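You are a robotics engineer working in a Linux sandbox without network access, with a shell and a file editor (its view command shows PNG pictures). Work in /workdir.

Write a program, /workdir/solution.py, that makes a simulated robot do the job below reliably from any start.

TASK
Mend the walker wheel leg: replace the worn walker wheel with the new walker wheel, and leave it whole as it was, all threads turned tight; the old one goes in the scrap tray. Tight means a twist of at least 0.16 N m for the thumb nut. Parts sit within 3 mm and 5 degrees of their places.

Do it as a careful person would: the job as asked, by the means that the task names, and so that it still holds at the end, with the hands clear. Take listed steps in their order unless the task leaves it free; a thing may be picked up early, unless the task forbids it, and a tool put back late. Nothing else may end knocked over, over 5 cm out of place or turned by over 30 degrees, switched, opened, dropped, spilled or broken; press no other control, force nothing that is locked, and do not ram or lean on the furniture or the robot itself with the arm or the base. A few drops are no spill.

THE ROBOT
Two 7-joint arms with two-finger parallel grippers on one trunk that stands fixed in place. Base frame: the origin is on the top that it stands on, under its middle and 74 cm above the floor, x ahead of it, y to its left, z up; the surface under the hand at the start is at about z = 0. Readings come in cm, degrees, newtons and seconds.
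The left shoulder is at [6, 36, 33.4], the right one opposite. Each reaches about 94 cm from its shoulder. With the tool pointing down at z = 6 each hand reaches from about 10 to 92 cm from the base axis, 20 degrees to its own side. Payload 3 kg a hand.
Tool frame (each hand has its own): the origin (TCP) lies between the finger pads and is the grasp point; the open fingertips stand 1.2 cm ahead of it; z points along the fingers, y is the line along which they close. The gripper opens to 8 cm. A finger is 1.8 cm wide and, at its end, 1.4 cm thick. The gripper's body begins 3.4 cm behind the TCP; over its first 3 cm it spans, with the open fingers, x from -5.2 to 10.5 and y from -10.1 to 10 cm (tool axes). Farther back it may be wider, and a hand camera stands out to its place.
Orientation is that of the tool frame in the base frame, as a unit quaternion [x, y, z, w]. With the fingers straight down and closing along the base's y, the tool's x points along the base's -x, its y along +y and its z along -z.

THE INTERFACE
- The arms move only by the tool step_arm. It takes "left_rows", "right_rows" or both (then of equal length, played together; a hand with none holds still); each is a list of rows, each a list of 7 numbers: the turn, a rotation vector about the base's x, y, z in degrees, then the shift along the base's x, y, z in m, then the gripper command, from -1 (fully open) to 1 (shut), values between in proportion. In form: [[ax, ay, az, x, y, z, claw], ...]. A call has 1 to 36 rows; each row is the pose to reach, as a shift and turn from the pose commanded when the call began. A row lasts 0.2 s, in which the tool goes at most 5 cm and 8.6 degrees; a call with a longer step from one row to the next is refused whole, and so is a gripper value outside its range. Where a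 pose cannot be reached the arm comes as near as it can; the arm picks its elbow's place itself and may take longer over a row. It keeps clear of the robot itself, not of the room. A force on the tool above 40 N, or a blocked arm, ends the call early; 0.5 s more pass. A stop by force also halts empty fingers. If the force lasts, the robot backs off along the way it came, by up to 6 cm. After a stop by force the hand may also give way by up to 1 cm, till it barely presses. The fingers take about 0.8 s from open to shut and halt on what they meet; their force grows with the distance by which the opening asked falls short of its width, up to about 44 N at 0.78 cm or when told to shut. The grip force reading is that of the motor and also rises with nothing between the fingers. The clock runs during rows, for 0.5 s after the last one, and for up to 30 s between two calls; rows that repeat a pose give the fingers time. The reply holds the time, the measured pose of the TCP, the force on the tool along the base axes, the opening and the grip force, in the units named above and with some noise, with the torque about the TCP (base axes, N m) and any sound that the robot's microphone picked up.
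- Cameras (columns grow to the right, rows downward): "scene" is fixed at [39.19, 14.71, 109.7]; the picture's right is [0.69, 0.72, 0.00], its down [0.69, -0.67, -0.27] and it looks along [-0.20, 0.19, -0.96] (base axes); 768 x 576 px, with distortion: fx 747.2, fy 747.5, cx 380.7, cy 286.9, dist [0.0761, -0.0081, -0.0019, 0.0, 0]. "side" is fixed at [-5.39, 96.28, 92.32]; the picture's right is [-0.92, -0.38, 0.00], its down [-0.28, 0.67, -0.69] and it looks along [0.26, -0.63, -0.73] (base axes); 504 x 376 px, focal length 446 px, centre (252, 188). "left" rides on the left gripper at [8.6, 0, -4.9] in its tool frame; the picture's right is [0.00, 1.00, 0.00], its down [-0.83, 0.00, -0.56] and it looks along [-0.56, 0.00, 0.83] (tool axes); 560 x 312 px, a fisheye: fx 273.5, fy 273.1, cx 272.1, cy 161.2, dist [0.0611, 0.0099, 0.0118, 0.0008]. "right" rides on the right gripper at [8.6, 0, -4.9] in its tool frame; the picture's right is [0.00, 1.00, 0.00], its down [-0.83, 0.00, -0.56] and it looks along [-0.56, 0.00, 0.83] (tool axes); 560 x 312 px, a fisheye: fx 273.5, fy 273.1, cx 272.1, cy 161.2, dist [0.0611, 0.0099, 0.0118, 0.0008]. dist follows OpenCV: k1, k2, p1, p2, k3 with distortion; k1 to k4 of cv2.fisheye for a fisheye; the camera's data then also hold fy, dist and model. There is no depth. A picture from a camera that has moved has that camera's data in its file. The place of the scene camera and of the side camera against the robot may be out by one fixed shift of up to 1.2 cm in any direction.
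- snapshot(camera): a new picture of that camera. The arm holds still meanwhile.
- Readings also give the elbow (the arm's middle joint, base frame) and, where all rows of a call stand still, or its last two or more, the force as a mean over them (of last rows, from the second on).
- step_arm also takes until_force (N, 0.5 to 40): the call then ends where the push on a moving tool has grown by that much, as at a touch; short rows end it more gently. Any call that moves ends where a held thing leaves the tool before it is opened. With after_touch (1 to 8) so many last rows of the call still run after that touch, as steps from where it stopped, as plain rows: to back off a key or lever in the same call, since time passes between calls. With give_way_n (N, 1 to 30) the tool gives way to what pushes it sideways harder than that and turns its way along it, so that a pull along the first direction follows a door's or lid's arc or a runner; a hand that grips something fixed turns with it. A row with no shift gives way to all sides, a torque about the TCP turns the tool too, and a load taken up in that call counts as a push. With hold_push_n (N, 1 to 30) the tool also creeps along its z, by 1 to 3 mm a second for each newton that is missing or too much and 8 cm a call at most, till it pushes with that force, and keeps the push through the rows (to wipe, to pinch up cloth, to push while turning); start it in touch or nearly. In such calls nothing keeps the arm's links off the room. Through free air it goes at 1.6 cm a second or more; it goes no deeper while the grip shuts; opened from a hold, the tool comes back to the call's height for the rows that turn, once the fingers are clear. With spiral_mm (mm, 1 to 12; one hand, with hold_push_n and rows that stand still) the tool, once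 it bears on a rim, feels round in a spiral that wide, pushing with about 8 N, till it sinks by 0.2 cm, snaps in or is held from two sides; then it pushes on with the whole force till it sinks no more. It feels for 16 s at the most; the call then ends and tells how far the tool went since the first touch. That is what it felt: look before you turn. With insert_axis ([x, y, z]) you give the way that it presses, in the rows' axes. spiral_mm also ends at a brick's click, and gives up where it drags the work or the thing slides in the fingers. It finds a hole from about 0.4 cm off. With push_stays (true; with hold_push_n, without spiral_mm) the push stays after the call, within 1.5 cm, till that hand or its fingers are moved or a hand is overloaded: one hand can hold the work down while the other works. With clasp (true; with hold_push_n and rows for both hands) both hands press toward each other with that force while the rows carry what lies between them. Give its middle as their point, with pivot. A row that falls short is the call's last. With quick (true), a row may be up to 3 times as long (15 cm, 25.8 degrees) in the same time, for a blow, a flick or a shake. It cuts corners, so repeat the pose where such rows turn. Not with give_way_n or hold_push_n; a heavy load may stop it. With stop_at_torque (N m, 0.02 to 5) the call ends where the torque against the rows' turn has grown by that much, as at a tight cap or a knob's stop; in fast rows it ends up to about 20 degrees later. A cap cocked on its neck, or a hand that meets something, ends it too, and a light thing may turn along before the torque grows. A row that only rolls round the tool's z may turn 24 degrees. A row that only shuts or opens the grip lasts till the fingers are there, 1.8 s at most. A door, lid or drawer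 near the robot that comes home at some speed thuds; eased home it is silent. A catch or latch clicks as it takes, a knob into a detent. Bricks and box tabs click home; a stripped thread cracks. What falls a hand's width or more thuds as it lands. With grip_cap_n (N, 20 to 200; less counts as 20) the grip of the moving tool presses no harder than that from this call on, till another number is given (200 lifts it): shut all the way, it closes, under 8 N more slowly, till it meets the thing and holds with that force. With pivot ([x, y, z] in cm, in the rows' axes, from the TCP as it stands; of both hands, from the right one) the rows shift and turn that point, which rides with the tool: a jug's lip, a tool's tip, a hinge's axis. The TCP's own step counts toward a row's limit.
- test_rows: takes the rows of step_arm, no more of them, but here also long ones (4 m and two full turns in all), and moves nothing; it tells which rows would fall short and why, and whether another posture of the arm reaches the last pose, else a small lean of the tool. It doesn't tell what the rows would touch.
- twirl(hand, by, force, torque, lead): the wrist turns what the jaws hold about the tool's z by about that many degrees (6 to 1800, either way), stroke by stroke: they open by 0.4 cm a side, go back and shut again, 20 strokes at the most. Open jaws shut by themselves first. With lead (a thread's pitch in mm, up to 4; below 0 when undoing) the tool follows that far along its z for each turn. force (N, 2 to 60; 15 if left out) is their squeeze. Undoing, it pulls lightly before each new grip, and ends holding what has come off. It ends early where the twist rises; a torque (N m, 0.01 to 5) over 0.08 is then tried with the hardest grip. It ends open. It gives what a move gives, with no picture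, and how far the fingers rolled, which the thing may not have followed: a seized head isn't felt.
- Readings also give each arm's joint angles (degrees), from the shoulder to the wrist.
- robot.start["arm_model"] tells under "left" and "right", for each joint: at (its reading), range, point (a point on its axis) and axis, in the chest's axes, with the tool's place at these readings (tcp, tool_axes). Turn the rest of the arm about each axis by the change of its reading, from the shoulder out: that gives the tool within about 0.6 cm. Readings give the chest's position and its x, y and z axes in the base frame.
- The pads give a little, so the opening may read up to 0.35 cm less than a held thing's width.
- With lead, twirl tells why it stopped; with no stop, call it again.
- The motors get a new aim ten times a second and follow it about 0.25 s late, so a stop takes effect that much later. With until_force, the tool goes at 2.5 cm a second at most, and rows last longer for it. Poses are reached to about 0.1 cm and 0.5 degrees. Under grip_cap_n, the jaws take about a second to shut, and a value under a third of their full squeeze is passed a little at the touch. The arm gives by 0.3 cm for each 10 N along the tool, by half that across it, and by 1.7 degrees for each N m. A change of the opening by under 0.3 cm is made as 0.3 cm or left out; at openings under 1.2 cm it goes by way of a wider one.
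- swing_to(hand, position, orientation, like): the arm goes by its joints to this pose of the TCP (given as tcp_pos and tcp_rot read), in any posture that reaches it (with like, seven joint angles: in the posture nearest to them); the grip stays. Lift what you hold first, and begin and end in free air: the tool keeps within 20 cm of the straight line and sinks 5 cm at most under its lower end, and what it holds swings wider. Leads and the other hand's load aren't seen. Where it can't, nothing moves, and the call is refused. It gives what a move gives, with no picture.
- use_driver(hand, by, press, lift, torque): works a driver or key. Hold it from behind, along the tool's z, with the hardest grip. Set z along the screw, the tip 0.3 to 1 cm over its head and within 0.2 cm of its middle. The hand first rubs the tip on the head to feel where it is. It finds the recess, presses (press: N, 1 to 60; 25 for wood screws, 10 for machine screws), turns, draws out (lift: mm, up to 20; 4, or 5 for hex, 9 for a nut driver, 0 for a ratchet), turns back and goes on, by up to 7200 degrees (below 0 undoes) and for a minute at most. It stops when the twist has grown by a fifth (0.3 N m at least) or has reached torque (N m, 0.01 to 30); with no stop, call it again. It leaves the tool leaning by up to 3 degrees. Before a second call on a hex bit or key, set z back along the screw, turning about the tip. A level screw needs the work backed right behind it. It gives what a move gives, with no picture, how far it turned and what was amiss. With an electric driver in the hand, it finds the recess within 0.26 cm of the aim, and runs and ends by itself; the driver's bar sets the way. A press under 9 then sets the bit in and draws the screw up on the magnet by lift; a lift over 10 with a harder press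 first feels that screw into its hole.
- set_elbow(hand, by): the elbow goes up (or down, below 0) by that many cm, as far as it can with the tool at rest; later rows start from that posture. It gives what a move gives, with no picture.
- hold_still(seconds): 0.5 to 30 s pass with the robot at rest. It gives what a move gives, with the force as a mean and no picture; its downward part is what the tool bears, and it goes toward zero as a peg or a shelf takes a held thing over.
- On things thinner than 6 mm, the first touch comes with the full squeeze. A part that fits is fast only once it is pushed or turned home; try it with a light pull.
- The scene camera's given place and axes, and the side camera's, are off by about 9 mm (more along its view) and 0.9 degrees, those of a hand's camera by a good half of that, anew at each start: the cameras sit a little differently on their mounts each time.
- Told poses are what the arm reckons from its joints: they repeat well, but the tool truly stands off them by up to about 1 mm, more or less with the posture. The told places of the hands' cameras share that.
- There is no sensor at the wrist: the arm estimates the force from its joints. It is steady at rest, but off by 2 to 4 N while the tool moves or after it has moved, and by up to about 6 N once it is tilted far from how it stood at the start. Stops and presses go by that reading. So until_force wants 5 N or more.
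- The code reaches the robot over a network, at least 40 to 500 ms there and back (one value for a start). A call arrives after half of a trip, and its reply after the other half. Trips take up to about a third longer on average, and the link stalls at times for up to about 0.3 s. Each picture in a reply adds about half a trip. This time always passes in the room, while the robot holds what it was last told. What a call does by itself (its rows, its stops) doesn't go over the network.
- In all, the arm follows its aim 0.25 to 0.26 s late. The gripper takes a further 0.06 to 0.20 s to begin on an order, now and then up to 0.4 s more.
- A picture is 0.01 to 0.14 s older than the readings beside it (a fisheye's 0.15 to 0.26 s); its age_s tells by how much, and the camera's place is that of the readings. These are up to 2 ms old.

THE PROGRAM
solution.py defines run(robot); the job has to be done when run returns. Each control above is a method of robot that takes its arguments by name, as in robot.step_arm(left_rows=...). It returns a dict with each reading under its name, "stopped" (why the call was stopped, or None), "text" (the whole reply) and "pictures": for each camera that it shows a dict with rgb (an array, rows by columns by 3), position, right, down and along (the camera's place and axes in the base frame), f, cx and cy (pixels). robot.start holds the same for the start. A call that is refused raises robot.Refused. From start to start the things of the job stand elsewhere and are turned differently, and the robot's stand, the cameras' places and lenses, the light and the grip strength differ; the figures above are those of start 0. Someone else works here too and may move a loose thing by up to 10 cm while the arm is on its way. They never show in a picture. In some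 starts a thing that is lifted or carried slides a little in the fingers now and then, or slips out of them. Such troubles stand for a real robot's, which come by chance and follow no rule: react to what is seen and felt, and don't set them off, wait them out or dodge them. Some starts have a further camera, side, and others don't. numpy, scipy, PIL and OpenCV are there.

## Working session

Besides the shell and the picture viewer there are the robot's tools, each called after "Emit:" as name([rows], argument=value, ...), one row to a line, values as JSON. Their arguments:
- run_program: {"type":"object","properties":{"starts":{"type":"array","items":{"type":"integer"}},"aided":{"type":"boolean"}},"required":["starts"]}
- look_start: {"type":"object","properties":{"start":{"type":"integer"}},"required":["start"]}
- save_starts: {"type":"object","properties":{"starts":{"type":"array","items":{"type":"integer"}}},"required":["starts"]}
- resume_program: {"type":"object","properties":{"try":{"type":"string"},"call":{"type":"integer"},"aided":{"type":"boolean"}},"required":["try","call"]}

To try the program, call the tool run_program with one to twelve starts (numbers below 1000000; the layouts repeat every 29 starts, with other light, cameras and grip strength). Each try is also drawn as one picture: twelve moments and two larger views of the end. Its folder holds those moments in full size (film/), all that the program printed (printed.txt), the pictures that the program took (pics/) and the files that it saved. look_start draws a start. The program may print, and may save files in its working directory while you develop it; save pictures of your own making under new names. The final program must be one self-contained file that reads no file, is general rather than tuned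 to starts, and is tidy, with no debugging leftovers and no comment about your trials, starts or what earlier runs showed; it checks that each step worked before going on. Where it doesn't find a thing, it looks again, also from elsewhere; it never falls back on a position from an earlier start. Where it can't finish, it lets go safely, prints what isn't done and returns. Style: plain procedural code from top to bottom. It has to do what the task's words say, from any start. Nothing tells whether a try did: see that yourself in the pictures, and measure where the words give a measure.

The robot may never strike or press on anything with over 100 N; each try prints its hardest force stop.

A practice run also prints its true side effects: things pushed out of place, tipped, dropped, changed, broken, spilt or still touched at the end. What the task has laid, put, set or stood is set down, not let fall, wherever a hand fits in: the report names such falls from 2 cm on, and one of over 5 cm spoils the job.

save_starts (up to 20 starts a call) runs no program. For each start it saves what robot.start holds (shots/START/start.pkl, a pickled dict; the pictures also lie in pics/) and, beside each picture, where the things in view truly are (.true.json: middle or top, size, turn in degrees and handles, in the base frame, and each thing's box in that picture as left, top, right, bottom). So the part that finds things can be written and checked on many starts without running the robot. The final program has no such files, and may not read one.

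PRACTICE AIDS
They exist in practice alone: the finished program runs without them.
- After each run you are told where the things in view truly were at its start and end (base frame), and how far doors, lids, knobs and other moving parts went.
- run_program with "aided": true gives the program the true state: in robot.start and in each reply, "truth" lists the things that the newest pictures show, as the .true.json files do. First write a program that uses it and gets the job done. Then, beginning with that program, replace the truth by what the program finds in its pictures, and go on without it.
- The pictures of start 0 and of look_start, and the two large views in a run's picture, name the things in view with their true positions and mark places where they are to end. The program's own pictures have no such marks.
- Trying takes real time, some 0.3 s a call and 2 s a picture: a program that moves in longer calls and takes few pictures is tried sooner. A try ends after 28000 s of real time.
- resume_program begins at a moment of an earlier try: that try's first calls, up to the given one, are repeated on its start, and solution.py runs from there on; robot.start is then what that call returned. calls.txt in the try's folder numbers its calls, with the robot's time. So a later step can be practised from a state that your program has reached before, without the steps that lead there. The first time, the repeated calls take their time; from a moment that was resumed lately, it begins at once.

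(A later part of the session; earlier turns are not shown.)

```bash
cd /workdir && cat p5_plan.py
```

```text
# ---------------------------------------------------------------- keeping clear

def block(place, x, y, z, radius=0.0):
    """An upright box, widened by radius, that spans x, y and z in the axes of place (x, y, yaw)."""
    yaw = place[2] if len(place) > 2 else 0
    return np.r_[place[:2], heading(yaw), x, y, z, radius]


def post(place, radius, top, bottom=-9):
    return block(place[:2], (0, 0), (0, 0), (bottom, top), radius)


def gaps(balls, skip=()):
    """How far each ball (x, y, z, radius) is from the nearest known thing."""
    things = [b for name, blocks in S.blocks.items() if name not in skip for b in blocks]
    x, y, cos, sin, x0, x1, y0, y1, z0, z1, radius = np.array(things).T
    dx, dy, z = balls[:, :1] - x, balls[:, 1:2] - y, balls[:, 2:3]
    u, v = cos * dx + sin * dy, cos * dy - sin * dx
    flat = np.hypot(u - np.clip(u, x0, x1), v - np.clip(v, y0, y1)) - radius
    up = np.maximum(z - z1, z0 - z)
    return np.where((flat > 0) & (up > 0), np.hypot(flat, up), np.maximum(flat, up)).min(1) - balls[:, 3]


def note_robot():
    S.blocks = {"robot": [post([0, 0], 5, 5), block([0, 0], (-12, 3), (0, 0), (-9, 11), 2.5), post([-6, 0], 2, 200)]}
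    for hand in HANDS:
        shoulder = S.arm[hand]["point"][0]
        S.blocks["robot"] += [block(shoulder[:2], (-8, 0), (0, 0), (-9, 14), 7.3), post(shoulder, 7, 21),
                              post(shoulder, 10, 27, 21), post(shoulder, 13, 48, 27)]


def note_jig(jig):
    S.blocks["jig"] = [block(jig, (-5.5, 28.5), (-4.7, 4.7), (-9, 2)), block(jig, (0, 30), (-1.5, 1.5), (-9, 5.5)),
                       block(jig, (4, 28), (9.3, 15.7), (-9, 2)), block(jig, (6, 26), (11.5, 13.5), (-9, 5)),
                       *[block(jig, (x - 1.5, x + 1.5), (-3.5, 3.5), (-9, CLAMP_TOP + 0.5)) for x in CLAMPS]]
    S.blocks["axle"] = [post(jig, 1.5, 13), post(jig, 0.9, 15)]


def note_leaflet(place):
    """The leaflet, and the space behind it, which no camera has seen."""
    half_length, half_depth, ridge, top = LEAFLET
    ends = (-half_length - 0.5, half_length + 0.5)
    S.blocks["leaflet"] = [block(place, ends, (-half_depth, half_depth + (ridge - half_depth) * part),
                                 (-9, top * (part + 0.1))) for part in np.arange(0, 0.95, 0.1)]
    S.blocks["leaflet"].append(block(place, (-half_length, 80), (-60, -2), (42, 200)))


def hand_balls(pose, width):
    fingers = [(0, side * (width / 2 + y), z, r) for side in (-1, 1) for y, z, r in ((0.7, 0.3, 0.9), (1.2, -1.8, 1.3))]
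    balls = np.array(fingers + HAND_BALLS)
    balls[:, :3] = pose[:3] + turn(*pose[3:]).apply(balls[:, :3])
    if S.held in WHEELS:
        tyre = circle(pose[:3] - [0, 0, HUB_GRIP - 1.5], TYRE - 1.5, 12)
        balls = np.vstack([balls, np.c_[tyre, np.full(12, 1.5)]])
    return balls


def hand_gap(poses, skip, width):
    return gaps(np.vstack([hand_balls(pose, width) for pose in poses]), skip).min()


def room(hand, poses, skip=(), width=5.0):
    """The least gap between the arm and the things, and the least margin of its joints, over the poses."""
    gap, margin = hand_gap(poses, skip, width), np.inf
    for pose in poses:
        points, spare = posture(hand, pose)
        forearm = np.c_[points[4] + np.outer([0, 0.3, 0.6], points[3] - points[4]), [7.5, 8, 7]]
        gap, margin = min(gap, gaps(forearm, [*skip, "robot"]).min()), min(margin, spare)
        if margin < LEAST_MARGIN:
            break
    return gap, margin


def yaws(hand, xy, step=10):
    return easy_yaw(hand, xy) + np.arange(-150, 151, step)


def merit(hand, poses, skip=(), width=5.0):
    """How roomy and easy the poses are for the arm; zero if it cannot take them."""
    if hand_gap(poses, skip, width) < LEAST_GAP:
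        return 0
    gap, margin = room(hand, poses, skip, width)
    if gap < LEAST_GAP or margin < LEAST_MARGIN:
        return 0
    return 2 + min(gap, 4) + min(margin, 25) / 10 - np.linalg.norm(poses[0] - S.pose[hand]) / 300


def ranked(hand, options, skip=(), width=5.0, least=0):
    """Those options (lists of poses) that the arm can take, the best first."""
    options = [np.array(poses, float) for poses in options]
    merits = np.array([merit(hand, poses, skip, width) for poses in options])
    return [options[i] for i in np.argsort(-merits) if merits[i] > least]


def ways(hand, start, goal):
    """Paths between two poses, the short ones first: up, round the shoulder, perhaps by a place to turn at, and down."""
    lowest = max(start[2], goal[2])
    shoulder, bearing = S.arm[hand]["point"][0][:2], (polar(hand, start)[1] + polar(hand, goal)[1]) / 2
    places = [shoulder + reach * heading(bearing + side) for reach in (34, 44, 54) for side in (-36, -18, 0, 18, 36)]
    places += [pose[:2] + [ahead, 0] for pose in (start, goal) for ahead in (0, 10)]
    found = []
    for z in lowest + np.array([up for up in (0, 3.5, 7, 11, 16, 22, 30) if up == 0 or lowest + up < 42]):
        first, last = np.r_[start[:2], z, start[3:]], np.r_[goal[:2], z, goal[3:]]
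        found.append([first, last])
        for xy in places:
            middle = [np.r_[xy, first[2:]], np.r_[xy, last[2:]]]
            found += [[first, *middle, last], [*middle, last] if start[2] < goal[2] else [first, *middle]]
    found = [np.array([start, *way, goal]) for way in found]
    for stops in sorted(found, key=lambda stops: np.linalg.norm(np.diff(stops[:, :3], axis=0), axis=1).sum() + len(stops)):
        yield [pose for a, b in zip(stops, stops[1:]) if abs(b - a).max() > 0.01 for pose in arc(hand, a, b)] + [goal]


def routes(hand, goal, skip, width):
    """Paths to the goal: those that keep well clear as they are found, then the clearest of the others."""
    gap, margin = room(hand, [S.pose[hand], goal], skip, width)
    need, spare, narrow = min(2.5, gap - 0.3), min(2, margin - 2), []
    for path in ways(hand, S.pose[hand], goal):
        gap = hand_gap(path, skip, width)
        if gap > need:
            gap, margin = room(hand, path, skip, width)
            if gap > need and margin > spare:
                yield path
                continue
        narrow.append((gap, path))
    for _, path in sorted(narrow, key=lambda entry: -entry[0])[:30]:
        gap, margin = room(hand, path, skip, width)
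        if gap > min(LEAST_GAP, need) and margin > LEAST_MARGIN:
            yield path


def objection(hand, path, after=()):
    """Why the robot could not take the path and the poses after it, or None."""
    picks = np.unique(np.linspace(0, len(path) - 1, 36 - len(after)).round().astype(int))
    rows = rows_for(hand, [*(path[i] for i in picks), *after], [S.width[hand]] * 36)
    try:
        text = S.robot.test_rows(**{f"{hand}_rows": rows})["text"]
    except S.robot.Refused as refusal:
        text = f"the rows fall short: {refusal}"
    if "fall short" in text:
        log("TEST", len(rows), text[text.find("(row"):][:60], "NCP" if "no clear posture" in text else "AP", path[-1])
    return text if "fall short" in text else None


def travel(hand, options, skip=(), width=None):
    """Go to the first pose of the first option that can be reached, and return that option."""
    options = options[:30]
    paths = [routes(hand, poses[0], skip, max(S.width[hand], width or 3)) for poses in options]
    for tries in (2, 10):
        for i, poses in enumerate(options):
            for path in islice(paths[i], tries):
                reason = objection(hand, path, poses[1:])
                if not reason:
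                    if play(hand, path, width):
                        raise Trouble(f"the {hand} arm was stopped on its way")
                    return poses
                if "no clear posture" in reason:
                    paths[i] = []
                    break
    raise Trouble(f"the {hand} arm finds no clear way")


def rest(hand):
    """Draw the hand in, high above the table, and swing it out of the other's way."""
    if hand in S.resting:
        return
    reach, bearing = polar(hand, S.pose[hand])
    shoulder = S.arm[hand]["point"][0][:2]
    away = 65 if hand == "left" else -50
    near = np.r_[shoulder + 38 * heading(bearing), max(S.pose[hand][2], 38), bearing, 0]
    if S.pose[hand][2] < 30:
        travel(hand, [[near]])
    play(hand, arc(hand, S.pose[hand], near) + arc(hand, near, np.r_[shoulder + 38 * heading(away), 42, away, 0]))
    S.resting[hand] = near


def use(hand):
    """Make room for this hand and bring it out."""
    rest(HANDS[hand == "right"])
    S.hand = hand
    if hand in S.resting:
        play(hand, arc(hand, S.pose[hand], S.resting.pop(hand)))
```

```bash
cd /workdir && cat p6_job.py
```

```text
# ---------------------------------------------------------------- small moves

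def moved(hand, **changes):
    pose = S.pose[hand].copy()
    for name, value in changes.items():
        pose[{"xy": slice(0, 2), "z": 2, "yaw": 3, "tilt": 4}[name]] = value
    return pose


def glide(hand, goal, pace=2.0, **options):
    return play(hand, line(S.pose[hand], goal, pace) + [goal], **options)


def rise(hand, z, pace=2.0):
    glide(hand, moved(hand, z=max(z, S.pose[hand][2])), pace)


def feel(hand, z, force=5, pace=0.15):
    """Go straight to the height z, or as far as a touch allows; tells whether there was one."""
    for _ in range(5):
        before = tcp(hand)[2]
        if not play(hand, line(S.pose[hand], moved(hand, z=z), pace), until_force=force):
            return False
        if abs(tcp(hand)[2] - before) < 0.12:
            break
    return True


def settle(hand, goal, within=0.04):
    """Go to a pose nearby and work off what the readings say is missing."""
    for _ in range(4):
        S.pose[hand][:3] += 0.8 * (tcp(hand) - S.pose[hand][:3])
        glide(hand, goal, 1.5)
        if np.linalg.norm((tcp(hand) - goal[:3]) * [1, 1, 0.5]) < within:
            break


def let_go(hand, width):
    S.held = None
    play(hand, [S.pose[hand]] * 2, width)


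def grip(hand, name, radius):
    """Shut the jaws on a round thing; they open again unless it is between them."""
    opening = S.width[hand]
    play(hand, [S.pose[hand]] * 2, 0)
    width = reading(hand, "gripper_width")
    log("grip", name, width, tcp(hand))
    if abs(width - 2 * radius) > 0.35:
        let_go(hand, opening)
        return False
    S.held, S.held_width = name, width
    return True


# ---------------------------------------------------------------- finding the things

def views(hand, target, distance):
    """Poses from which the hand camera sees the target at that distance, past a held wheel too."""
    tilts, sides = ([S.pose[hand][4]], (-18, 18)) if S.held in WHEELS else ((34, 20), [0])
    options = [[np.r_[target - turn(yaw, tilt).apply(CAMERA + distance * SIGHT + [0, side, 0]), yaw, tilt]]
               for yaw in yaws(hand, target, 30) for tilt in tilts for side in sides]
    return ranked(hand, options, width=8, least=4)


def search(hand, name, distance, spot):
    """Look for a thing where it was last, and then all round; spot(pic, middle) gives its place or None."""
    last = np.r_[S.place[name][:2], 0]
    for middle in [last, last, *circle(last, 15, 5), *circle(last, 32, 8)]:
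        options = [poses for poses in views(hand, middle, distance) or views(hand, middle, distance + 12)
                   if abs(poses[0] - S.pose[hand]).max() > 8]
        try:
            travel(hand, options, width=None if S.held else 8)
        except Trouble:
            continue
        place = spot(look(hand), middle)
        log("search", name, middle, place)
        if place is not None:
            S.place[name] = place
            return note(name)
    raise Trouble(f"the {name} was not found")


def note(name):
    """Mark a loose thing's place as taken."""
    place = S.place[name]
    if name == "tray":
        S.blocks[name] = [block(place, (-TRAY_HALF, TRAY_HALF), (-TRAY_HALF, TRAY_HALF), (-9, TRAY_TOP))]
    elif name in WHEELS:
        S.blocks[name] = [post(place, TYRE, place[2] + RIM_TOP + 0.4), post(place, 1.5, place[2] + HUB_TOP)]
    else:
        S.blocks[name] = [post(place, PARTS[name].radius, place[2] + PARTS[name].face)]


def tray_in(pics, middle, half=16):
    fit, place = spot_tray(pics, middle, half)
    log("tray", fit, place)
    return place if fit > 0.35 else None


def find_tray(hand):
    def spot(pic, middle):
        if S.held:
            hidden = np.ones(pic["rgb"].shape[:2], np.float32)
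            tyre = np.vstack([circle(tcp(hand) - [0, 0, z], TYRE + 0.5) for z in (1, HUB_GRIP)])
            pic["open"] = cv2.fillConvexPoly(hidden, cv2.convexHull(np.int32(project(pic, tyre))), 0)
        return tray_in([pic], middle)

    search(hand, "tray", 30, spot)


def wheel_in(pic, name, middle, half, levels=(0,)):
    """The place of the named wheel's underside in the picture, or None."""
    other = S.place.get(WHEELS[name == WORN])
    score, at = spot_rim(pic, middle, half, RIM_TOP + np.array(levels), 0.2, other)
    log("wheel", name, score, at)
    return at - [0, 0, RIM_TOP] if score > 0.45 else None


def look_from(hand, pose):
    """A picture from a pose that lies above everything on the table."""
    pose = np.array(pose, float)
    if play(hand, arc(hand, S.pose[hand], pose) + [pose]) not in (None, "out of reach"):
        raise Trouble(f"the {hand} arm was stopped on its way")
    return look(hand)


def survey(hand):
    """Find the jig and the leaflet, learn how the camera sits, then find the tray and the new wheel."""
    pics, levels = [], WHEEL_SEAT + RIM_TOP + np.array([-1.5, 0, 1.5])
    score, axle = 0, None
    for pose in SURVEY:
        pics.append(look_from(hand, pose))
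        score, axle = max((score, axle), spot_rim(pics[-1], np.array([35, 5]), 45, levels, 0.25), key=lambda f: f[0])
        if len(pics) > 1 and score > 0.45:
            break
    else:
        raise Trouble("the worn wheel was not found")
    for yaw in (0, 25, -25):
        pics.append(look_from(hand, [axle[0] + 2, axle[1] - 6, 35, yaw, 8]))
        jig_fit, jig = spot_jig(pics, axle)
        leaflet_fit, leaflet = spot_leaflet(pics, jig)
        log("survey", score, axle, jig_fit, jig, leaflet_fit, leaflet)
        if jig_fit > 0.1 and leaflet_fit > 0.4:
            break
    else:
        raise Trouble("the jig and its leaflet were not found")
    note_jig(jig)
    note_leaflet(leaflet)
    S.place[WORN] = np.r_[axle[:2], WHEEL_SEAT]
    note(WORN)
    if not (calibrate(hand) or calibrate(hand)):
        raise Trouble("the axle could not be measured")
    S.axle, S.overview = S.place[WORN][:2], pics
    note_jig(np.r_[S.axle, jig[2]])
    wheels = [wheel_in(pic, NEW, S.axle, 45) for pic in pics]
    for name, place in (("tray", tray_in(pics, S.axle, 36)), (NEW, next((at for at in wheels if at is not None), None))):
        S.place[name] = S.axle if place is None else place
        if place is None and name == NEW:
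            search(hand, NEW, 40, lambda pic, middle: wheel_in(pic, NEW, middle, 35))
        elif place is None:
            find_tray(hand)
        note(name)


def calibrate(hand):
    """Look at a wheel from five sides, to learn how the camera sits and where exactly the wheel is."""
    def stands(name, yaw, back, height):
        x, y, z = S.place[name] + [0, 0, RIM_TOP]
        poses = [[*[x, y] - b * heading(yaw), z + h, yaw, tilt]
                 for b, h in ((back, height), (0, 11)) for tilt in (0, 17, 34)]
        return [option for pose in poses for option in ranked(hand, [[pose]], width=8, least=4)]

    spans = {name: [yaw for yaw in yaws(hand, S.place[name])[4:-4] if stands(name, yaw, 0, 11)]
             for name in WHEELS if name in S.place}
    name, span = max(spans.items(), key=lambda item: len(item[1]))
    if len(span) < 3:
        return False
    if abs(span[-1] - S.pose[hand][3]) < abs(span[0] - S.pose[hand][3]):
        span.reverse()
    pics = []
    for i, (back, height) in zip(np.linspace(0, len(span) - 1, 5), ((0, 11), (5, 9.5), (0, 8.5), (-3, 12), (0, 11))):
        with suppress(Trouble):
            travel(hand, stands(name, span[round(i)], back, height), width=8)
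            pics.append(look(hand))
    centre = fit_mount(hand, pics, S.place[name] + [0, 0, RIM_TOP])
    if centre is None:
        return False
    S.place[name] = centre - [0, 0, RIM_TOP]
    S.calibrated.add(hand)
    note(name)
    return True


# ---------------------------------------------------------------- the small parts

def tips_down(tilt):
    """How far the fingertips' lowest corners lie below the TCP."""
    return heading(abs(tilt)) @ [TIP, 0.8]


def table_grips(hand, place, part, tilt=0):
    """The ways to hold a part that lies at place, each as (pose to look from, pose above, pose of the grip)."""
    for lead in (4 - abs(tilt) / 5, 0):
        options = [[[*place[:2] + lead * heading(yaw), place[2] + 7.5, yaw, tilt], [*place[:2], place[2] + 3.5, yaw, tilt],
                    [*place[:2], place[2] + tips_down(tilt), yaw, tilt]] for yaw in yaws(hand, place, 15)]
        options = ranked(hand, options, width=2 * part.radius + 1.6)
        if options:
            break
    return options


def free_spots(hand, radius):
    """Bare places on the table: the open ones, near the axle and easy for the hand, first."""
    ticks = np.arange(-34, 35, 2)
    spots = lattice(S.axle[0] + ticks, S.axle[1] + ticks, [0])
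    patch = np.vstack([circle([0, 0, 0], (radius + 2.5) * part, 16) for part in (0.25, 0.6, 1)])
    bare = np.max([sample(pic, cv2.blur(colour(pic, "wood"), (3, 3)), project(pic, spots[:, None] + patch))
                   for pic in S.overview], 0).min(1)
    space = gaps(np.c_[spots, np.full(len(spots), radius)])
    reach = np.linalg.norm(spots - S.arm[hand]["point"][0] * [1, 1, 0], axis=1)
    costs = np.linalg.norm(spots[:, :2] - S.axle, axis=1) - 2.5 * np.minimum(space, 6) + (reach - 50) ** 2 / 40
    return [spots[i] for i in np.argsort(costs) if bare[i] > 0.5 and space[i] > 1.5 and 28 < reach[i] < 75]


def touch_down(hand, z):
    """Lower the hand, at last very slowly, to a touch that is due at the height z; tells whether it came there."""
    touched = feel(hand, z + 0.45, pace=0.3) or feel(hand, z - 0.4, pace=0.07)
    return touched and tcp(hand)[2] < z + 0.4


def park(hand, name):
    """Set the held part down on a free place of the table, where an upright hand can take it again."""
    part, tilt = PARTS[name], round(S.pose[hand][4])
    play_round = [[*1.5 * heading(angle), 0, 0, 0] for angle in (0, 90, 180, 270)]
    spots = free_spots(hand, part.radius)
    for least, spot in product((7, 0), spots[:60]):
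        options = table_grips(hand, spot, part)
        if options and merit(hand, options[0]) > least:
            options = table_grips(hand, spot, part, tilt) if tilt else options
            with suppress(Trouble):
                travel(hand, [[above + [0, 0, 4, 0, 0], *low + play_round] for _, above, low in options[:4]])
                glide(hand, moved(hand, z=4))
                if touch_down(hand, tips_down(tilt) + max(part.tips, 0)):
                    let_go(hand, 2 * part.radius + 1.6)
                    S.place[name] = tcp(hand) * [1, 1, 0]
                    log("parked", name, tcp(hand), S.pose[hand][3])
                    note(name)
                    return rise(hand, 7.5)
                log("park: early touch", tcp(hand))
                rise(hand, 7.5)
    raise Trouble("there is no free place on the table")


def part_in(pic, name, middle, half):
    score, at = max((spot_part(pic, PARTS[name], np.r_[middle[:2], z], half) for z in (0,)), key=lambda f: f[0])
    log("part", name, score, at)
    return at if score > 0.55 else None


def find_part(hand, name):
    S.blocks.pop(name, None)
    search(hand, name, 22, lambda pic, middle: part_in(pic, name, middle, 15))


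def pick_part(hand, name):
    """Take a part from the table with an upright hand. Returns how it sits in the fingers, or None.

    Where there is no room for that, a leaning hand first brings it out into the open.
    """
    part = PARTS[name]
    S.blocks.pop(name, None)
    for tilt in (0, 15, -15, 30, 45):
        with suppress(Trouble):
            _, above, low = travel(hand, table_grips(hand, S.place[name], part, tilt), width=2 * part.radius + 1.6)
            break
    else:
        raise Trouble(f"the {name} lies out of reach")
    pic = look(hand)
    at = part_in(pic, name, S.place[name], 2)
    if at is None:
        return find_part(hand, name)
    v, agree = fit_part(pic, part, at, [1, 1, 0, 0, 0])
    shift, S.place[name] = np.linalg.norm(v[:2] - low[:2]), v[:3]
    log("fit", name, v, agree, shift, low)
    if shift > 1:
        return None
    glide(hand, np.r_[v[:2], above[2:]])
    settle(hand, np.r_[v[:2], low[2] + 0.5, low[3:]])
    if touch_down(hand, low[2]):
        floor = tcp(hand)[2]
        glide(hand, moved(hand, xy=v[:2], z=floor + (part.tips if part.tips > 0 else -0.03)))
        seen, agree = fit_part(look(hand), part, v[:3], [0.015, 0.015, 0.2, 0, 0], (5, 3, 2))
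        grasp = SimpleNamespace(ahead=(v[:2] - tcp(hand)[:2]) @ heading(low[3]), below=tcp(hand)[2] - floor + TIP,
                                seen_below=tcp(hand)[2] - (seen[2] if agree > 0.3 else v[2]))
        log("ref", name, floor, seen[:3] - v[:3], agree, np.array(list(vars(grasp).values())))
        if grip(hand, name, part.radius):
            rise(hand, low[2] + 6)
            return park(hand, name) if tilt else grasp
    rise(hand, low[2] + 6)
    return None


def held_offset(hand, part, grasp):
    """How far the held part looks to be off the place in the fingers that it was taken at."""
    expected = tcp(hand) + [*grasp.ahead * heading(S.pose[hand][3]), -grasp.seen_below]
    v, agree = fit_part(look(hand), part, expected, [0.2, 0.2, 0, 0, 0], (8, 5, 3, 2))
    log("held", placed([v[:3] - expected], [0, 0, -S.pose[hand][3]])[0] * 10, agree)
    return (v - np.r_[expected, 0, 0])[:2] if agree > 0.3 else None


def over_axle(hand, z, offset=0):
    return np.r_[S.axle - offset, z, easy_yaw(hand, S.axle), 0]


def grip_on_axle(hand, name, z):
    """Take hold of a part that sits on the axle with its underside at z; tells whether it is there."""
    part = PARTS[name]
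    travel(hand, [[over_axle(hand, 17)]], ["axle"], 2 * part.radius + 1.6)
    settle(hand, over_axle(hand, 16.6), 0.06)
    feel(hand, z + part.tips + TIP, 8, 0.5)
    if grip(hand, name, part.radius):
        return True
    rise(hand, 17)
    return False


def roll(hand, yaw):
    count = int(abs(yaw - S.pose[hand][3]) / 23) + 1
    return play(hand, [moved(hand, yaw=y) for y in np.linspace(S.pose[hand][3], yaw, count + 1)[1:]])


def stroke(hand, way):
    """Take the nut anew and turn it by one stroke: way is 1 to undo it, -1 to do it up."""
    part, middle = PARTS["thumb nut"], easy_yaw(hand, S.axle)
    if S.held:
        let_go(hand, 2 * part.radius + 1)
    roll(hand, middle - way * STROKE / 2)
    settle(hand, moved(hand, xy=S.axle, z=S.nut + part.tips + TIP), 0.08)
    if not grip(hand, "thumb nut", part.radius):
        raise Trouble("the thumb nut is not between the fingers")
    glide(hand, moved(hand, z=S.pose[hand][2] + way * PITCH))
    roll(hand, middle + way * STROKE / 2)
    S.nut = min(S.nut + way * PITCH * STROKE / 360, THREAD_TOP)


def nut_lifts(hand):
    before = tcp(hand)[2]
    play(hand, line(S.pose[hand], moved(hand, z=before + 0.5), 0.1), until_force=11)
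    log("pull", tcp(hand)[2] - before)
    return tcp(hand)[2] > before + 0.35


def unscrew(hand):
    for _ in range(14):
        stroke(hand, 1)
        if S.nut > THREAD_TOP - PITCH and nut_lifts(hand):
            return
    raise Trouble("the thumb nut does not come off")


def screw_tight(hand):
    """Start the nut on its thread, run it down, and twist it until it will not turn any further."""
    part = PARTS["thumb nut"]
    for _ in range(4):
        S.nut = THREAD_TOP
        stroke(hand, -1)
        stroke(hand, -1)
        if not nut_lifts(hand):
            break
        feel(hand, THREAD_TOP + part.tips + TIP - 0.2, 6)
    else:
        raise Trouble("the thumb nut does not take its thread")
    while S.nut > part.seat + 1.3 * PITCH:
        stroke(hand, -1)
    let_go(hand, 2 * part.radius + 1)
    roll(hand, easy_yaw(hand, S.axle))
    for _ in range(8):
        settle(hand, moved(hand, xy=S.axle, z=part.seat + part.tips + TIP + 0.1), 0.08)
        S.reply = S.robot.twirl(hand=hand, by=540, force=20, torque=TORQUE, lead=10 * PITCH)
        adopt(hand)
        S.width[hand] = float(reading(hand, "gripper_width"))
        log("twirl", S.reply["text"].split("\n")[-3:], S.reply["stopped"], S.reply.get("fingers rolled"))
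        if "twist" in S.reply["text"] and abs(S.reply["fingers rolled"]) < 20:
            return
    raise Trouble("the thumb nut does not come tight")


def take_off(hand, name):
    """Take a small part off the axle and lay it on the table."""
    part, lifted = PARTS[name], False
    for _ in range(6):
        try:
            if grip_on_axle(hand, name, S.nut if name == "thumb nut" else part.seat):
                if name == "thumb nut":
                    unscrew(hand)
                lifted = True
                rise(hand, AXLE_TOP + TIP + 1.2, 0.5)
                return park(hand, name)
            if lifted:
                return find_part(hand, name)
        except Slipped:
            lifted = True
            let_go(hand, 2 * part.radius + 1.6)
            rise(hand, 17)
    raise Trouble(f"the {name} does not come off")


def thread_on(hand, name, grasp, doubt):
    """Lower the held part over the axle; tells whether it went down to its seat."""
    part = PARTS[name]
    top = AXLE_TOP + grasp.below
    travel(hand, [[over_axle(hand, top + 1.2)]], ["axle"])
    offset = held_offset(hand, part, grasp)
    if offset is None or np.linalg.norm(offset) > 0.15:
        if doubt:
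            return False
        offset = np.zeros(2)
    offset = offset + grasp.ahead * heading(S.pose[hand][3])
    settle(hand, over_axle(hand, top + 0.15, offset))
    start = S.pose[hand]
    play(hand, [start + [*0.08 * np.sin(np.pi * t) * heading(900 * t), -0.4 * t, 0, 0] for t in np.linspace(0, 1, 21)[1:]])
    log("helix", (tcp(hand) - start[:3]) * 10, reading(hand, "contact_force"))
    seat = THREAD_TOP if name == "thumb nut" else part.seat
    feel(hand, seat + grasp.below - 0.3, 6, 0.25)
    height = tcp(hand)[2] - grasp.below
    log("down", name, height)
    if height < (AXLE_TOP - 0.25 if name == "axle cap" else seat + 0.3):
        return True
    rise(hand, top + 1.2, 0.5)
    return False


def press_home(hand):
    """Push the held cap down on the axle, and see that it sits there."""
    part = PARTS["axle cap"]
    play(hand, line(S.pose[hand], moved(hand, z=part.seat + part.tips + TIP - 1.2), 0.1), until_force=30)
    glide(hand, moved(hand, z=tcp(hand)[2]))
    let_go(hand, 2 * part.radius + 1.2)
    rise(hand, 18)
    v, agree = fit_part(look(hand), part, np.r_[S.axle, part.seat], [0.05, 0.05, 0.3, 0, 0], (6, 4, 3, 2))
    log("cap", v, agree)
    return agree > 0.4 and v[2] < part.seat + 0.25


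def put_on(hand, name):
    """Take a small part from the table and put it back on the axle."""
    part, tries, on_axle = PARTS[name], 0, False
    for _ in range(20):
        try:
            if on_axle and not grip_on_axle(hand, name, THREAD_TOP if name == "thumb nut" else part.seat):
                find_part(hand, name)
            on_axle = S.held == name
            if not on_axle:
                grasp = pick_part(hand, name)
                if grasp is None:
                    continue
                tries += 1
                if not thread_on(hand, name, grasp, tries % 3):
                    park(hand, name)
                    continue
            on_axle = True
            if name == "thumb nut":
                screw_tight(hand)
            if name != "axle cap":
                let_go(hand, 2 * part.radius + 1.2)
                return rise(hand, 18)
            if press_home(hand):
                return
        except Slipped:
            on_axle = np.linalg.norm(S.place[name][:2] - S.axle) < 2
            let_go(hand, 2 * part.radius + 1.6)
            rise(hand, 18 if on_axle else 7.5)
    raise Trouble(f"the {name} does not go on the axle")


# ---------------------------------------------------------------- the wheels

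def wheel_stands(hand, place, lift, skip, aheads=(0,)):
    """The ways to hold a wheel whose underside is at place, each as (high pose, pose above, pose of the grip).

    Close to the robot's own body, the high pose has to lie some way ahead.
    """
    tilts = [S.pose[hand][4]] if S.held else WHEEL_TILTS
    options = [np.array([*place[:2], place[2] + HUB_GRIP, yaw, tilt]) + [[ahead, 0, lift, 0, 0], [0, 0, 3, 0, 0], [0] * 5]
               for yaw in yaws(hand, place) for tilt in tilts for ahead in aheads]
    return ranked(hand, options, skip)


def is_threaded(name):
    return np.linalg.norm(S.place[name][:2] - S.axle) < 1 and S.place[name][2] > WHEEL_SEAT - 1


def wheel_grips(hand, name):
    """The ways to take the wheel where it is, and the things that they may touch."""
    skip, aheads = ([name, "axle"], [0]) if is_threaded(name) else ([name], [0, 8])
    return wheel_stands(hand, S.place[name], 9, skip, aheads), skip


def hands_for(name):
    """The hands that have room to take this wheel, the better one first."""
    worth = {}
    for hand in HANDS:
        options, skip = wheel_grips(hand, name)
        if options:
            gap, margin = room(hand, options[0], skip)
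            worth[hand] = min(gap, 2.5) + min(margin, 15) / 10 + 0.4 * (hand in S.calibrated) + 0.1 * (hand == S.hand)
    return sorted(worth, key=worth.get, reverse=True)


def pick_wheel(name):
    """Take a wheel by its hub and lift it clear; tells whether that worked."""
    for hand in hands_for(name):
        use(hand)
        if hand in S.calibrated or calibrate(hand) or calibrate(hand):
            with suppress(Trouble):
                high, above, low = travel(hand, *wheel_grips(hand, name), 5)
                break
    else:
        raise Trouble(f"the {name} lies out of reach")
    if is_threaded(name):
        above = high
    glide(hand, above)
    pic = look(hand)
    at = wheel_in(pic, name, S.place[name], 3, [S.place[name][2]])
    v = None if at is None else fit_wheel(pic, at + [0, 0, RIM_TOP], [1, 1, 1, 5, 5])
    log("fit", name, v, hand, high, low)
    if v is not None:
        S.place[name] = v[:3] - [0, 0, RIM_TOP]
        note(name)
        aim = np.r_[v[:2], low[2:]]
        if np.linalg.norm(S.place[name] + [0, 0, HUB_GRIP] - low[:3]) < 0.7 and not objection(hand, [aim]):
            settle(hand, moved(hand, xy=v[:2], z=min(above[2] - 0.5, low[2] + 6)), 0.06)
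            feel(hand, low[2], 8, 0.4)
            if tcp(hand)[2] < low[2] + 0.4 and grip(hand, name, 1.5):
                del S.blocks[name]
            rise(hand, above[2], 1)
    glide(hand, high)
    if v is None:
        find_wheel(hand, name)
    return S.held == name


def find_wheel(hand, name):
    def spot(pic, middle):
        return wheel_in(pic, name, middle, 22, [0, TRAY_FLOOR, 1.8, WHEEL_SEAT])

    S.blocks.pop(name, None)
    search(hand, name, 32, spot)


def held_wheel(hand):
    """The held wheel's underside from the TCP, and its lean."""
    pic = look(hand)
    guess = tcp(hand) + [0, 0, RIM_TOP - HUB_GRIP]
    score, at = spot_rim(pic, guess, 1.5, guess[2] + np.arange(-1.5, 1, 0.4), 0.1)
    v = fit_wheel(pic, at if score > 0.3 else guess, [1, 1, 1, 10, 10])
    log("held wheel", score, None if v is None else v - [*guess, 0, 0])
    return (None, None) if v is None else (posed(np.array([0, 0, -RIM_TOP]), v) - tcp(hand), v[3:])


def lay_wheel(hand, place, skip, rim=0.0):
    """Lower the held wheel to place and let go of it there, unless it meets something on the way."""
    high, _, low = travel(hand, wheel_stands(hand, place, 8.5, skip))
    offset, _ = held_wheel(hand)
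    offset = np.array([0, 0, -HUB_GRIP]) if offset is None else offset
    glide(hand, moved(hand, xy=place[:2] - offset[:2], z=place[2] + max(rim, 1.5) + 1 - offset[2]))
    feel(hand, place[2] - offset[2] - 0.6, 6, 0.25)
    down = tcp(hand)[2] + offset[2] < place[2] + 1.6
    log("laid", tcp(hand) + offset, place)
    if down:
        name = S.held
        let_go(hand, 5)
        S.place[name] = np.array(place, float)
        note(name)
    rise(hand, high[2])
    return down


def in_tray(hand):
    pic = look(hand)
    at = wheel_in(pic, WORN, S.place[WORN], 8, [TRAY_FLOOR])
    fit, tray = spot_tray([pic], S.place["tray"], 8)
    log("in tray", at, fit, tray)
    return at is not None and np.linalg.norm(at[:2] - tray[:2]) < 3.2


def lay_aside(hand):
    """Set the held wheel down on a free place of the table."""
    for spot in free_spots(hand, TYRE)[:40:4]:
        with suppress(Trouble):
            if lay_wheel(hand, spot, []):
                return
    raise Trouble("there is no free place on the table")


def scrap_worn_wheel():
    find_tray(S.hand)
    for _ in range(10):
        try:
            if not (S.held or pick_wheel(WORN)):
                continue
            if not lay_wheel(S.hand, np.r_[S.place["tray"][:2], TRAY_FLOOR], ["tray"], TRAY_TOP):
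                find_tray(S.hand)
                continue
        except Slipped:
            let_go(S.hand, 5)
            rise(S.hand, 19)
            find_wheel(S.hand, WORN)
        if in_tray(S.hand):
            return
    raise Trouble("the worn wheel does not go in the tray")


def slide_on(hand):
    """Lower the held wheel over the axle; tells whether it went down to its seat."""
    seat = np.r_[S.axle, WHEEL_SEAT]
    high, _, low = travel(hand, wheel_stands(hand, seat, 9.3, ["axle"]))
    for _ in range(3):
        offset, lean = held_wheel(hand)
        if offset is None:
            return False
        nod = lean @ heading(S.pose[hand][3] + 90)
        if abs(nod) < 1.2:
            break
        if not WHEEL_TILTS[0] - 5 < S.pose[hand][4] - nod < WHEEL_TILTS[1] + 5:
            return False
        glide(hand, moved(hand, tilt=S.pose[hand][4] - nod))
    top = AXLE_TOP - offset[2]
    settle(hand, moved(hand, xy=S.axle - offset[:2], z=top + 0.3), 0.05)
    start = tcp(hand)
    if feel(hand, top - 1.5):
        log("caught", tcp(hand) - start)
        play(hand, [S.pose[hand]] * 3, hold_push_n=6, spiral_mm=4, insert_axis=[0, 0, -1])
        adopt(hand)
        log("spiral", tcp(hand) - start, S.reply["text"][-200:])
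    if tcp(hand)[2] < top - 0.6:
        feel(hand, WHEEL_SEAT - offset[2] - 0.5, 9, 0.4)
    log("seat", tcp(hand) + offset)
    if tcp(hand)[2] + offset[2] < WHEEL_SEAT + 1:
        let_go(hand, 5)
    rise(hand, high[2], 1)
    return not S.held


def mount_new_wheel():
    seat = np.r_[S.axle, WHEEL_SEAT]
    for _ in range(12):
        try:
            if not pick_wheel(NEW):
                continue
            if not slide_on(S.hand):
                lay_aside(S.hand)
                continue
        except Slipped:
            let_go(S.hand, 5)
            rise(S.hand, 19)
        v = fit_wheel(look(S.hand), seat + [0, 0, RIM_TOP], [1, 1, 1, 5, 5])
        log("mounted", v)
        if v is not None and np.linalg.norm(v[:3] - seat - [0, 0, RIM_TOP]) < 0.5:
            S.place[NEW] = seat
            return note(NEW)
        find_wheel(S.hand, NEW)
    raise Trouble("the new wheel does not go on the axle")


# ---------------------------------------------------------------- the job

def stand_down(hand):
    """Set down whatever is held, and lift the hand clear."""
    with suppress(Trouble, Slipped):
        if S.held and tcp(hand)[2] > AXLE_TOP + TIP:
            lay_aside(hand) if S.held in WHEELS else park(hand, S.held)
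    with suppress(Slipped):
        if S.held:
            feel(hand, TIP, pace=0.3)
    let_go(hand, max(S.width[hand], 5))
    rise(hand, 22)


def run(robot):
    begin(robot)
    note_robot()
    S.nut = PARTS["thumb nut"].seat
    steps = [("find the things", survey, "right")]
    steps += [(f"take the {name} off", take_off, "right", name) for name in PARTS]
    steps += [("put the worn wheel in the tray", scrap_worn_wheel), ("put the new wheel on", mount_new_wheel)]
    steps += [(f"put the {name} on", put_on, "right", name) for name in reversed(PARTS)]
    try:
        while steps:
            _, step, *arguments = steps[0]
            use("right")
            step(*arguments)
            steps.pop(0)
    except (Trouble, robot.Refused) as trouble:
        log("TROUBLE", trouble)
        print(f"Stopped: {trouble}. Not done:", ", ".join(step[0] for step in steps))
    stand_down(S.hand)
    if not steps:
        print("Done.")
```

```bash
cd /workdir && cat p2_eyes.py p3_shapes.py p4_parts.py && cat off.py devload.py lg.sh && ls runs | tail -30
```

```text
# ---------------------------------------------------------------- cameras

def look(hand):
    pic = S.robot.snapshot(camera=hand)["pictures"][hand]
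    return dict(pic, hand=hand, position=np.array(pic["position"], float))


def camera(pic, error=None):
    """The true place and axes of a hand camera; error is its shift and turn on the mount."""
    error = S.mount[pic["hand"]] if error is None else error
    axes = np.array([pic["right"], pic["down"], pic["along"]])
    return pic["position"] + error[:3] @ axes, cv2.Rodrigues(np.radians(error[3:]))[0].T @ axes


def fisheye(pic, angle):
    return angle * np.polyval([*pic["dist"][::-1], 1], angle ** 2)


def project(pic, points, error=None):
    eye, axes = camera(pic, error)
    p = (np.asarray(points) - eye) @ axes.T
    off = np.hypot(p[..., 0], p[..., 1]) + 1e-9
    scale = fisheye(pic, np.arctan2(off, p[..., 2])) / off
    return np.stack([pic["cx"] + pic["f"] * scale * p[..., 0],
                     pic["cy"] + pic["fy"] * scale * p[..., 1]], -1)


def inside(pic, pixels, border=2):
    height, width = pic["rgb"].shape[:2]
    return ((pixels > border) & (pixels < [width - 1 - border, height - 1 - border])).all(-1)


def plan_view(pic, middle, half, z, step, image=None):
    """The picture as a map of the level z: its colours, what is in view, and each cell's place."""
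    ticks = np.arange(-round(half / step), round(half / step) + 1) * step
    grid = np.stack(np.meshgrid(middle[0] + ticks, middle[1] + ticks), -1)
    pixels = project(pic, np.dstack([grid, np.full(grid.shape[:2], z)])).astype(np.float32)
    image = pic["rgb"].astype(np.float32) if image is None else image.astype(np.float32)
    view = cv2.remap(image, pixels, None, cv2.INTER_LINEAR, borderMode=cv2.BORDER_REPLICATE)
    return view, inside(pic, pixels), grid


def circle(centre, radius, count=90):
    angles = np.linspace(0, 2 * np.pi, count, endpoint=False)
    return np.asarray(centre) + radius * np.stack([np.cos(angles), np.sin(angles), 0 * angles], -1)


def posed(points, v):
    """The points of a round thing whose axis goes through v[:3] and leans by v[3:5]."""
    return v[:3] + points @ cv2.Rodrigues(np.radians([*v[3:5], 0]))[0].T


def ahead(points):
    """The points, moved a little round the upright axis."""
    return points + 0.001 * np.cross([0, 0, 1], points)


def outward(pixels, pixels_ahead):
    along = pixels_ahead - pixels
    return along[..., ::-1] * [-1, 1] / np.linalg.norm(along, axis=-1, keepdims=True)


def brightness(rgb):
    return rgb @ np.array([0.3, 0.55, 0.15], np.float32)


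def find_edges(pic, image, points, v, reach, sign=0):
    """The strongest step in image near each point of a round thing posed by v, as (points, pixels, normals)."""
    pixels = project(pic, posed(points, v))
    normals = outward(pixels, project(pic, posed(ahead(points), v)))
    ticks = np.arange(-reach - 2, reach + 2.01, 0.25)
    at = pixels[:, None] + normals[:, None] * ticks[:, None]
    layers = np.atleast_3d(image).transpose(2, 0, 1)
    slopes = np.array([4 * gaussian_filter1d(map_coordinates(layer, [at[..., 1], at[..., 0]], order=1,
                                                             mode="nearest"), 3, order=1) for layer in layers])
    slope = sign * slopes[0] if sign else np.linalg.norm(slopes, axis=0)
    peak = 8 + slope[:, 8:-8].argmax(1)
    a, b, c = (slope[np.arange(len(peak)), peak + k] for k in (-1, 0, 1))
    offset = ticks[peak] + 0.125 * np.clip((a - c) / (a - 2 * b + c - 1e-9), -1, 1)
    good = (b > 2.5) & (b >= a) & (b >= c) & inside(pic, pixels)
    return points[good], (pixels + normals * offset[:, None])[good], normals[good]


def misses(pic, edges, v, error=None):
    points, pixels, normals = edges
    return ((project(pic, posed(points, v), error) - pixels) * normals).sum(1)


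def fit_round(pic, edges_of, guess, slack, reaches):
    """Fit place and lean of a round thing, each within about its slack; also gives how many edge points agree."""
    start = v = np.r_[guess, 0, 0][:5]
    for reach in reaches:
        edges = edges_of(v, reach)
        if len(edges[0]) < 10:
            return v, 0
        fit = least_squares(lambda d: np.r_[misses(pic, edges, start + slack * d), 0.3 * d],
                            (v - start) / np.maximum(slack, 1e-9), loss="cauchy", f_scale=reach / 3)
        v = start + slack * fit.x
    return v, np.sum(abs(misses(pic, edges, v)) < 0.8)


# ---------------------------------------------------------------- seeing the wheels

def ring_kernels(rings, step):
    """Kernels that sum the outward slope round each (radius, weight)."""
    size = int(max(r for r, _ in rings) / step) + 3
    x, y = np.meshgrid(*[np.arange(-size, size + 1) * step] * 2)
    off = np.hypot(x, y) + 1e-9
    bands = [np.exp(-0.5 * ((off - r) / (0.6 * step)) ** 2) for r, _ in rings]
    total = sum(band * weight / band.sum() for band, (_, weight) in zip(bands, rings))
    return (total * x / off).astype(np.float32), (total * y / off).astype(np.float32)


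def spot_rim(pic, middle, half, levels, step, avoid=None):
    """The best match for a wheel's light rim round middle: its score and its centre."""
    kx, ky = ring_kernels([(RIM_OUT, -0.55), (RIM_IN, 0.45)], step)
    best = (0.0, None)
    for z in levels:
        view, seen, grid = plan_view(pic, middle, half + RIM_OUT, z, step)
        light = cv2.GaussianBlur(np.log(brightness(view) + 15), (0, 0), 0.6)
        gy, gx = np.gradient(light)
        weight = seen / np.sqrt(gx ** 2 + gy ** 2 + 0.03 ** 2)
        score = cv2.filter2D(gx * weight, -1, kx) + cv2.filter2D(gy * weight, -1, ky)
        score[np.abs(grid - middle[:2]).max(-1) > half] = 0
        if avoid is not None:
            score[np.linalg.norm(grid - avoid[:2], axis=-1) < TYRE] = 0
        at = np.unravel_index(score.argmax(), score.shape)
        if score[at] > best[0]:
            best = (float(score[at]), np.r_[grid[at], z])
    return best


def rim_edges(pic, v, reach):
    light = brightness(pic["rgb"].astype(np.float32))
    found = [find_edges(pic, light, circle([0, 0, 0], radius, 120), v, reach, sign)
             for radius, sign in ((RIM_OUT, -1), (RIM_IN, 1))]
    return [np.concatenate(column) for column in zip(*found)]


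def fit_wheel(pic, guess, slack):
    """The centre and lean of a wheel's rim, or None."""
    v, agree = fit_round(pic, lambda v, reach: rim_edges(pic, v, reach), guess, np.array(slack), (6, 4, 3, 2))
    return v if agree > 70 else None


def fit_mount(hand, pics, guess):
    """Fit the camera's error on its mount and the wheel's centre to several views of one wheel."""
    S.mount[hand] = np.zeros(6)
    sightings = [spot_rim(pic, guess, 4, guess[2] + np.arange(-2.4, 2.5, 0.4), 0.15) for pic in pics]
    usable = [(pic, at) for pic, (score, at) in zip(pics, sightings) if score > 0.4]
    if len(usable) < 3:
        return None

    def rough(v):
        misses = [at + camera(pic, np.r_[v[:3], 0, 0, 0])[0] - pic["position"] - [*v[3:], guess[2]]
                  for pic, at in usable]
        return np.r_[np.ravel(misses), 0.05 * v[:3]]

    v = least_squares(rough, np.r_[0, 0, 0, guess[:2]], loss="soft_l1", f_scale=0.3).x
    v = np.r_[v[:3], 0, 0, 0, v[3:]]
    for reach in (5, 4, 3, 2):
        S.mount[hand] = v[:6]
        found = [(pic, rim_edges(pic, np.r_[v[6:], guess[2], 0, 0], reach)) for pic, _ in usable]

        def fine(v):
            return np.concatenate([misses(pic, edges, np.r_[v[6:], guess[2], 0, 0], v[:6]) for pic, edges in found])

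        v = least_squares(lambda v: np.r_[fine(v), np.repeat(v[3:6] * 0.6, 9)], v, loss="cauchy", f_scale=reach / 3).x
    S.mount[hand] = v[:6]
    log('mount', hand, v, np.median(abs(fine(v))), np.array([s for s, _ in sightings]))
    return np.r_[v[6:], guess[2]] if np.median(abs(fine(v))) < 0.6 else None

# ---------------------------------------------------------------- seeing by colour

def tints(pic):
    """How much more red, blue and light each pixel has than the wood of the table."""
    red, green, blue = np.log(pic["rgb"].astype(np.float32) + 8).transpose(2, 0, 1)
    red, blue = red - green, blue - green
    wood = (red > 0.08) & (blue < -0.15) & (red + blue < 0.1)
    return [layer - np.median(layer[wood] if wood.any() else layer) for layer in (red, blue, green)]


def ramp(value, low, high):
    return np.clip((value - low) / (high - low), 0, 1)


def colour(pic, name):
    """How well each pixel fits the named colour, from 0 to 1."""
    red, blue, light = tints(pic)
    if name == "red":
        return ramp(red + blue, 0.1, 0.3) * ramp(red, -0.12, -0.02)
    if name == "blue":
        return ramp(blue - red, 0.7, 0.95)
    if name == "white":
        return ramp(blue - red, 0.3, 0.5) * ramp(light, -0.3, 0)
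    if name == "black":
        return ramp(light, -0.3, -0.8) * ramp(blue - red, 0.95, 0.7) * ramp(blue - red, -0.1, 0.15)
    if name == "steel":
        return ramp(blue - red, 0, 0.3)
    if name == "brass":
        return np.maximum(ramp(blue, 0, -0.25), ramp(light, 0.3, 0.5))
    return ramp(np.hypot(red, blue), 0.3, 0.18) * ramp(light, -1.3, -0.9)


def lattice(*ticks):
    return np.stack(np.meshgrid(*ticks, indexing="ij"), -1).reshape(-1, len(ticks))


def placed(points, places):
    """The points of a thing that stands at each of the places (x, y, yaw)."""
    x, y, yaw = np.moveaxis(np.asarray(places, float), -1, 0)[..., None]
    cos, sin = heading(yaw)
    px, py, pz = np.asarray(points, float).T
    return np.stack([x + cos * px - sin * py, y + sin * px + cos * py, pz + 0 * x], -1)


def sample(pic, image, pixels):
    """The image at these pixels, and zero outside of it."""
    seen = inside(pic, pixels)
    u, v = np.moveaxis(np.rint(pixels).astype(int) * seen[..., None], -1, 0)
    return image[v, u] * seen


def match(pics, name, solids, places, steps):
    """How well, and at which place, convex solids best cover the named colour."""
    images = [((colour(pic, name) - 0.4) * pic.get("open", 1))[::2, ::2].astype(np.float32) for pic in pics]
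    solids = [np.unique((solid[:, None] + solid).reshape(-1, 3) / 2, axis=0) for solid in solids]

    def cover(place):
        gain = area = 0
        for pic, image in zip(pics, images):
            mask = np.zeros(image.shape, np.uint8)
            for solid in solids:
                outline = cv2.convexHull(np.int32(project(pic, placed(solid, place)) * 8))
                cv2.fillConvexPoly(mask, outline, 1, shift=4)
            count = cv2.countNonZero(mask)
            gain, area = gain + cv2.mean(image, mask)[0] * count, area + count
        return gain, gain / (0.6 * area + 20)

    for shrink in (0.6, 0.6, 0.3, 0.3, 0.15, 0.08, 0.04, 0):
        gains, fits = np.array([cover(place) for place in places]).T
        best = places[gains.argmax()]
        places = np.unique(best + lattice(*[[-1, 0, 1]] * 3) * steps * shrink, axis=0)
    return fits[gains.argmax()], best


def spot_tray(pics, middle, half):
    box = lattice([-TRAY_HALF, TRAY_HALF], [-TRAY_HALF, TRAY_HALF], [0, TRAY_TOP])
    ticks = np.arange(-half, half + 1, 4)
    return match(pics, "red", [box], lattice(middle[0] + ticks, middle[1] + ticks, [0, 30, 60]), [4, 4, 25])


def spot_jig(pics, axle):
    """The axle's place and the way that the leg points from it, by the two blue clamps."""
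    clamps = [lattice([x - 1.2, x + 1.2], [-3, 3], [2, CLAMP_TOP]) for x in CLAMPS]
    return match(pics, "blue", clamps, lattice([axle[0]], [axle[1]], np.arange(0, 360, 4)), [0, 0, 4])


def spot_leaflet(pics, jig):
    """The leaflet that stands beside the jig."""
    half_length, half_depth, ridge, top = LEAFLET
    ends = [-half_length, half_length]
    tent = np.vstack([lattice(ends, [-half_depth, half_depth], [0]), lattice(ends, [ridge], [top])])
    near = lattice(np.arange(0, 33, 3), np.arange(-32, -14, 2), np.arange(-15, 16, 5))
    return match(pics, "white", [tent], np.c_[placed(near, jig)[:, :2], jig[2] + near[:, 2]], [3, 3, 5])

# ---------------------------------------------------------------- seeing the small parts

def outline(part, count):
    """Points on the edges of an upright part that are seen from +x; its underside is at the origin."""
    foot = circle([0, 0, part.foot], part.radius, count)
    rings = [circle([0, 0, part.face], part.radius, count), foot[foot[:, 0] > 0.4 * part.radius]]
    return np.vstack(rings + ([circle([0, 0, part.face], part.hole, count // 2)] if part.hole else []))


def facing(pic, centres):
    """Places (x, y, yaw) at the centres whose x points to the camera."""
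    d = camera(pic)[0][:2] - centres[..., :2]
    return np.concatenate([centres[..., :2], np.degrees(np.arctan2(d[..., 1:], d[..., :1]))], -1)


def contrast(pic):
    """The picture on a scale that shows steps alike in light and in shade."""
    return 70 * np.log(pic["rgb"].astype(np.float32) + 20)


def spot_part(pic, part, middle, half):
    """The best match for an upright part round middle, at that height: its score and its place."""
    gy, gx = np.gradient(cv2.GaussianBlur(contrast(pic), (0, 0), 1.0), axis=(0, 1))
    slope = gx + 1j * gy
    grain = (slope ** 2).sum(2) / ((abs(slope) ** 2).sum(2) + 3 ** 2)
    tone = cv2.blur(colour(pic, part.colour), (3, 3))
    step = np.linalg.norm(camera(pic)[0] - middle) / pic["f"] * 2
    ticks = np.arange(-half, half + step, step)
    centres = lattice(middle[0] + ticks, middle[1] + ticks, [middle[2]])
    body = np.vstack([circle([0, 0, part.face], 0.75 * part.radius, 8), [part.radius, 0, part.face / 2]])
    tones = sample(pic, tone, project(pic, centres[:, None] + body)).mean(1)
    centres, tones = centres[tones > 0.1], tones[tones > 0.1]
    if not len(centres):
        return 0.0, middle
    points, places, up = outline(part, 24), facing(pic, centres), [0, 0, middle[2]]
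    pixels = project(pic, placed(points, places) + up)
    normals = outward(pixels, project(pic, placed(ahead(points), places) + up)) @ [1, 1j]
    scores = (sample(pic, grain, pixels) * normals.conj() ** 2).real.mean(1) * ramp(tones, -0.2, 0.5)
    return scores.max(), centres[scores.argmax()]


def fit_part(pic, part, guess, slack, reaches=(4, 3, 2)):
    """The place of a part's underside and its lean, and the share of its outline that agrees."""
    points = placed(outline(part, 60), facing(pic, guess) * [0, 0, 1])
    image = contrast(pic)
    v, agree = fit_round(pic, lambda v, reach: find_edges(pic, image, points, v, reach), guess, np.array(slack), reaches)
    return v, agree / len(points)
import pickle,types,time,numpy as np
import solution as M
from solution import *
np.set_printoptions(precision=2,suppress=True,linewidth=200)
M.log=print
def setup(s):
    st=pickle.load(open(f'/workdir/shots/{s%29}/start.pkl','rb'))
    begin(types.SimpleNamespace(start=st)); note_robot()
def which(hand,pose,width=5):
    b=hand_balls(np.array(pose,float),width)
    out={}
    for k in S.blocks:
        g=gaps(b,[n for n in S.blocks if n!=k]); out[k]=(round(g.min(),1),int(g.argmin()))
    return out,round(posture(hand,np.array(pose,float))[1],1)
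import devvis,glob,json,numpy as np,cv2
from tool_mont import mont
np.set_printoptions(precision=2,suppress=True,linewidth=200)
def load(f):
    p=devvis.load(f); p['hand']='left' if 'left' in f.split('/')[-1] else 'right'; return p
def truth(s):
    th={}
    for f in glob.glob(f'/workdir/shots/{s%29}/pics/*.true.json'):
        for t in json.load(open(f))['things']: th.setdefault(t['name'],t)
    return {k:np.array(v.get('centre',v.get('top'))+[v['yaw']]) for k,v in th.items()}
#!/bin/bash
# lg.sh run start [from-time] : condensed log
awk -v t=${3:-0} -v u=${4:-99999} '$1>=t && $1<=u' runs/$1_start$2/log.txt | grep -v "grip thumb nut [23]\|pull 0.0" | sed -e 's/hand would fall short: row //; s/right joints allow[^]]*\]//; s/left joints allow[^]]*\]//; s/(the readings are from after the stop)//; s/the commanded pose [a-z ,'"'"']*//; s/np.float64//g; s/  */ /g; s/the arm would meet //; s/short by //; s/degrees/d/; s/another posture of the arm reaches the last pose/AP/; s/no clear posture reaches the last pose from here/NCP/; s/; it does with the tool turned.*about the base axes//' | cut -c1-${W:-170}
017_start24
017_start3
018_start33
018_start42
018_start50
018_start56
019_start23
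019_start24
019_start6
019_start9
020_start0
020_start23
020_start24
020_start3
021_start0
021_start23
021_start24
021_start3
021_start33
021_start35
021_start48
021_start67
022_start0
022_start23
022_start3
022_start35
022_start60
022_start63
022_start65
022_start68
```

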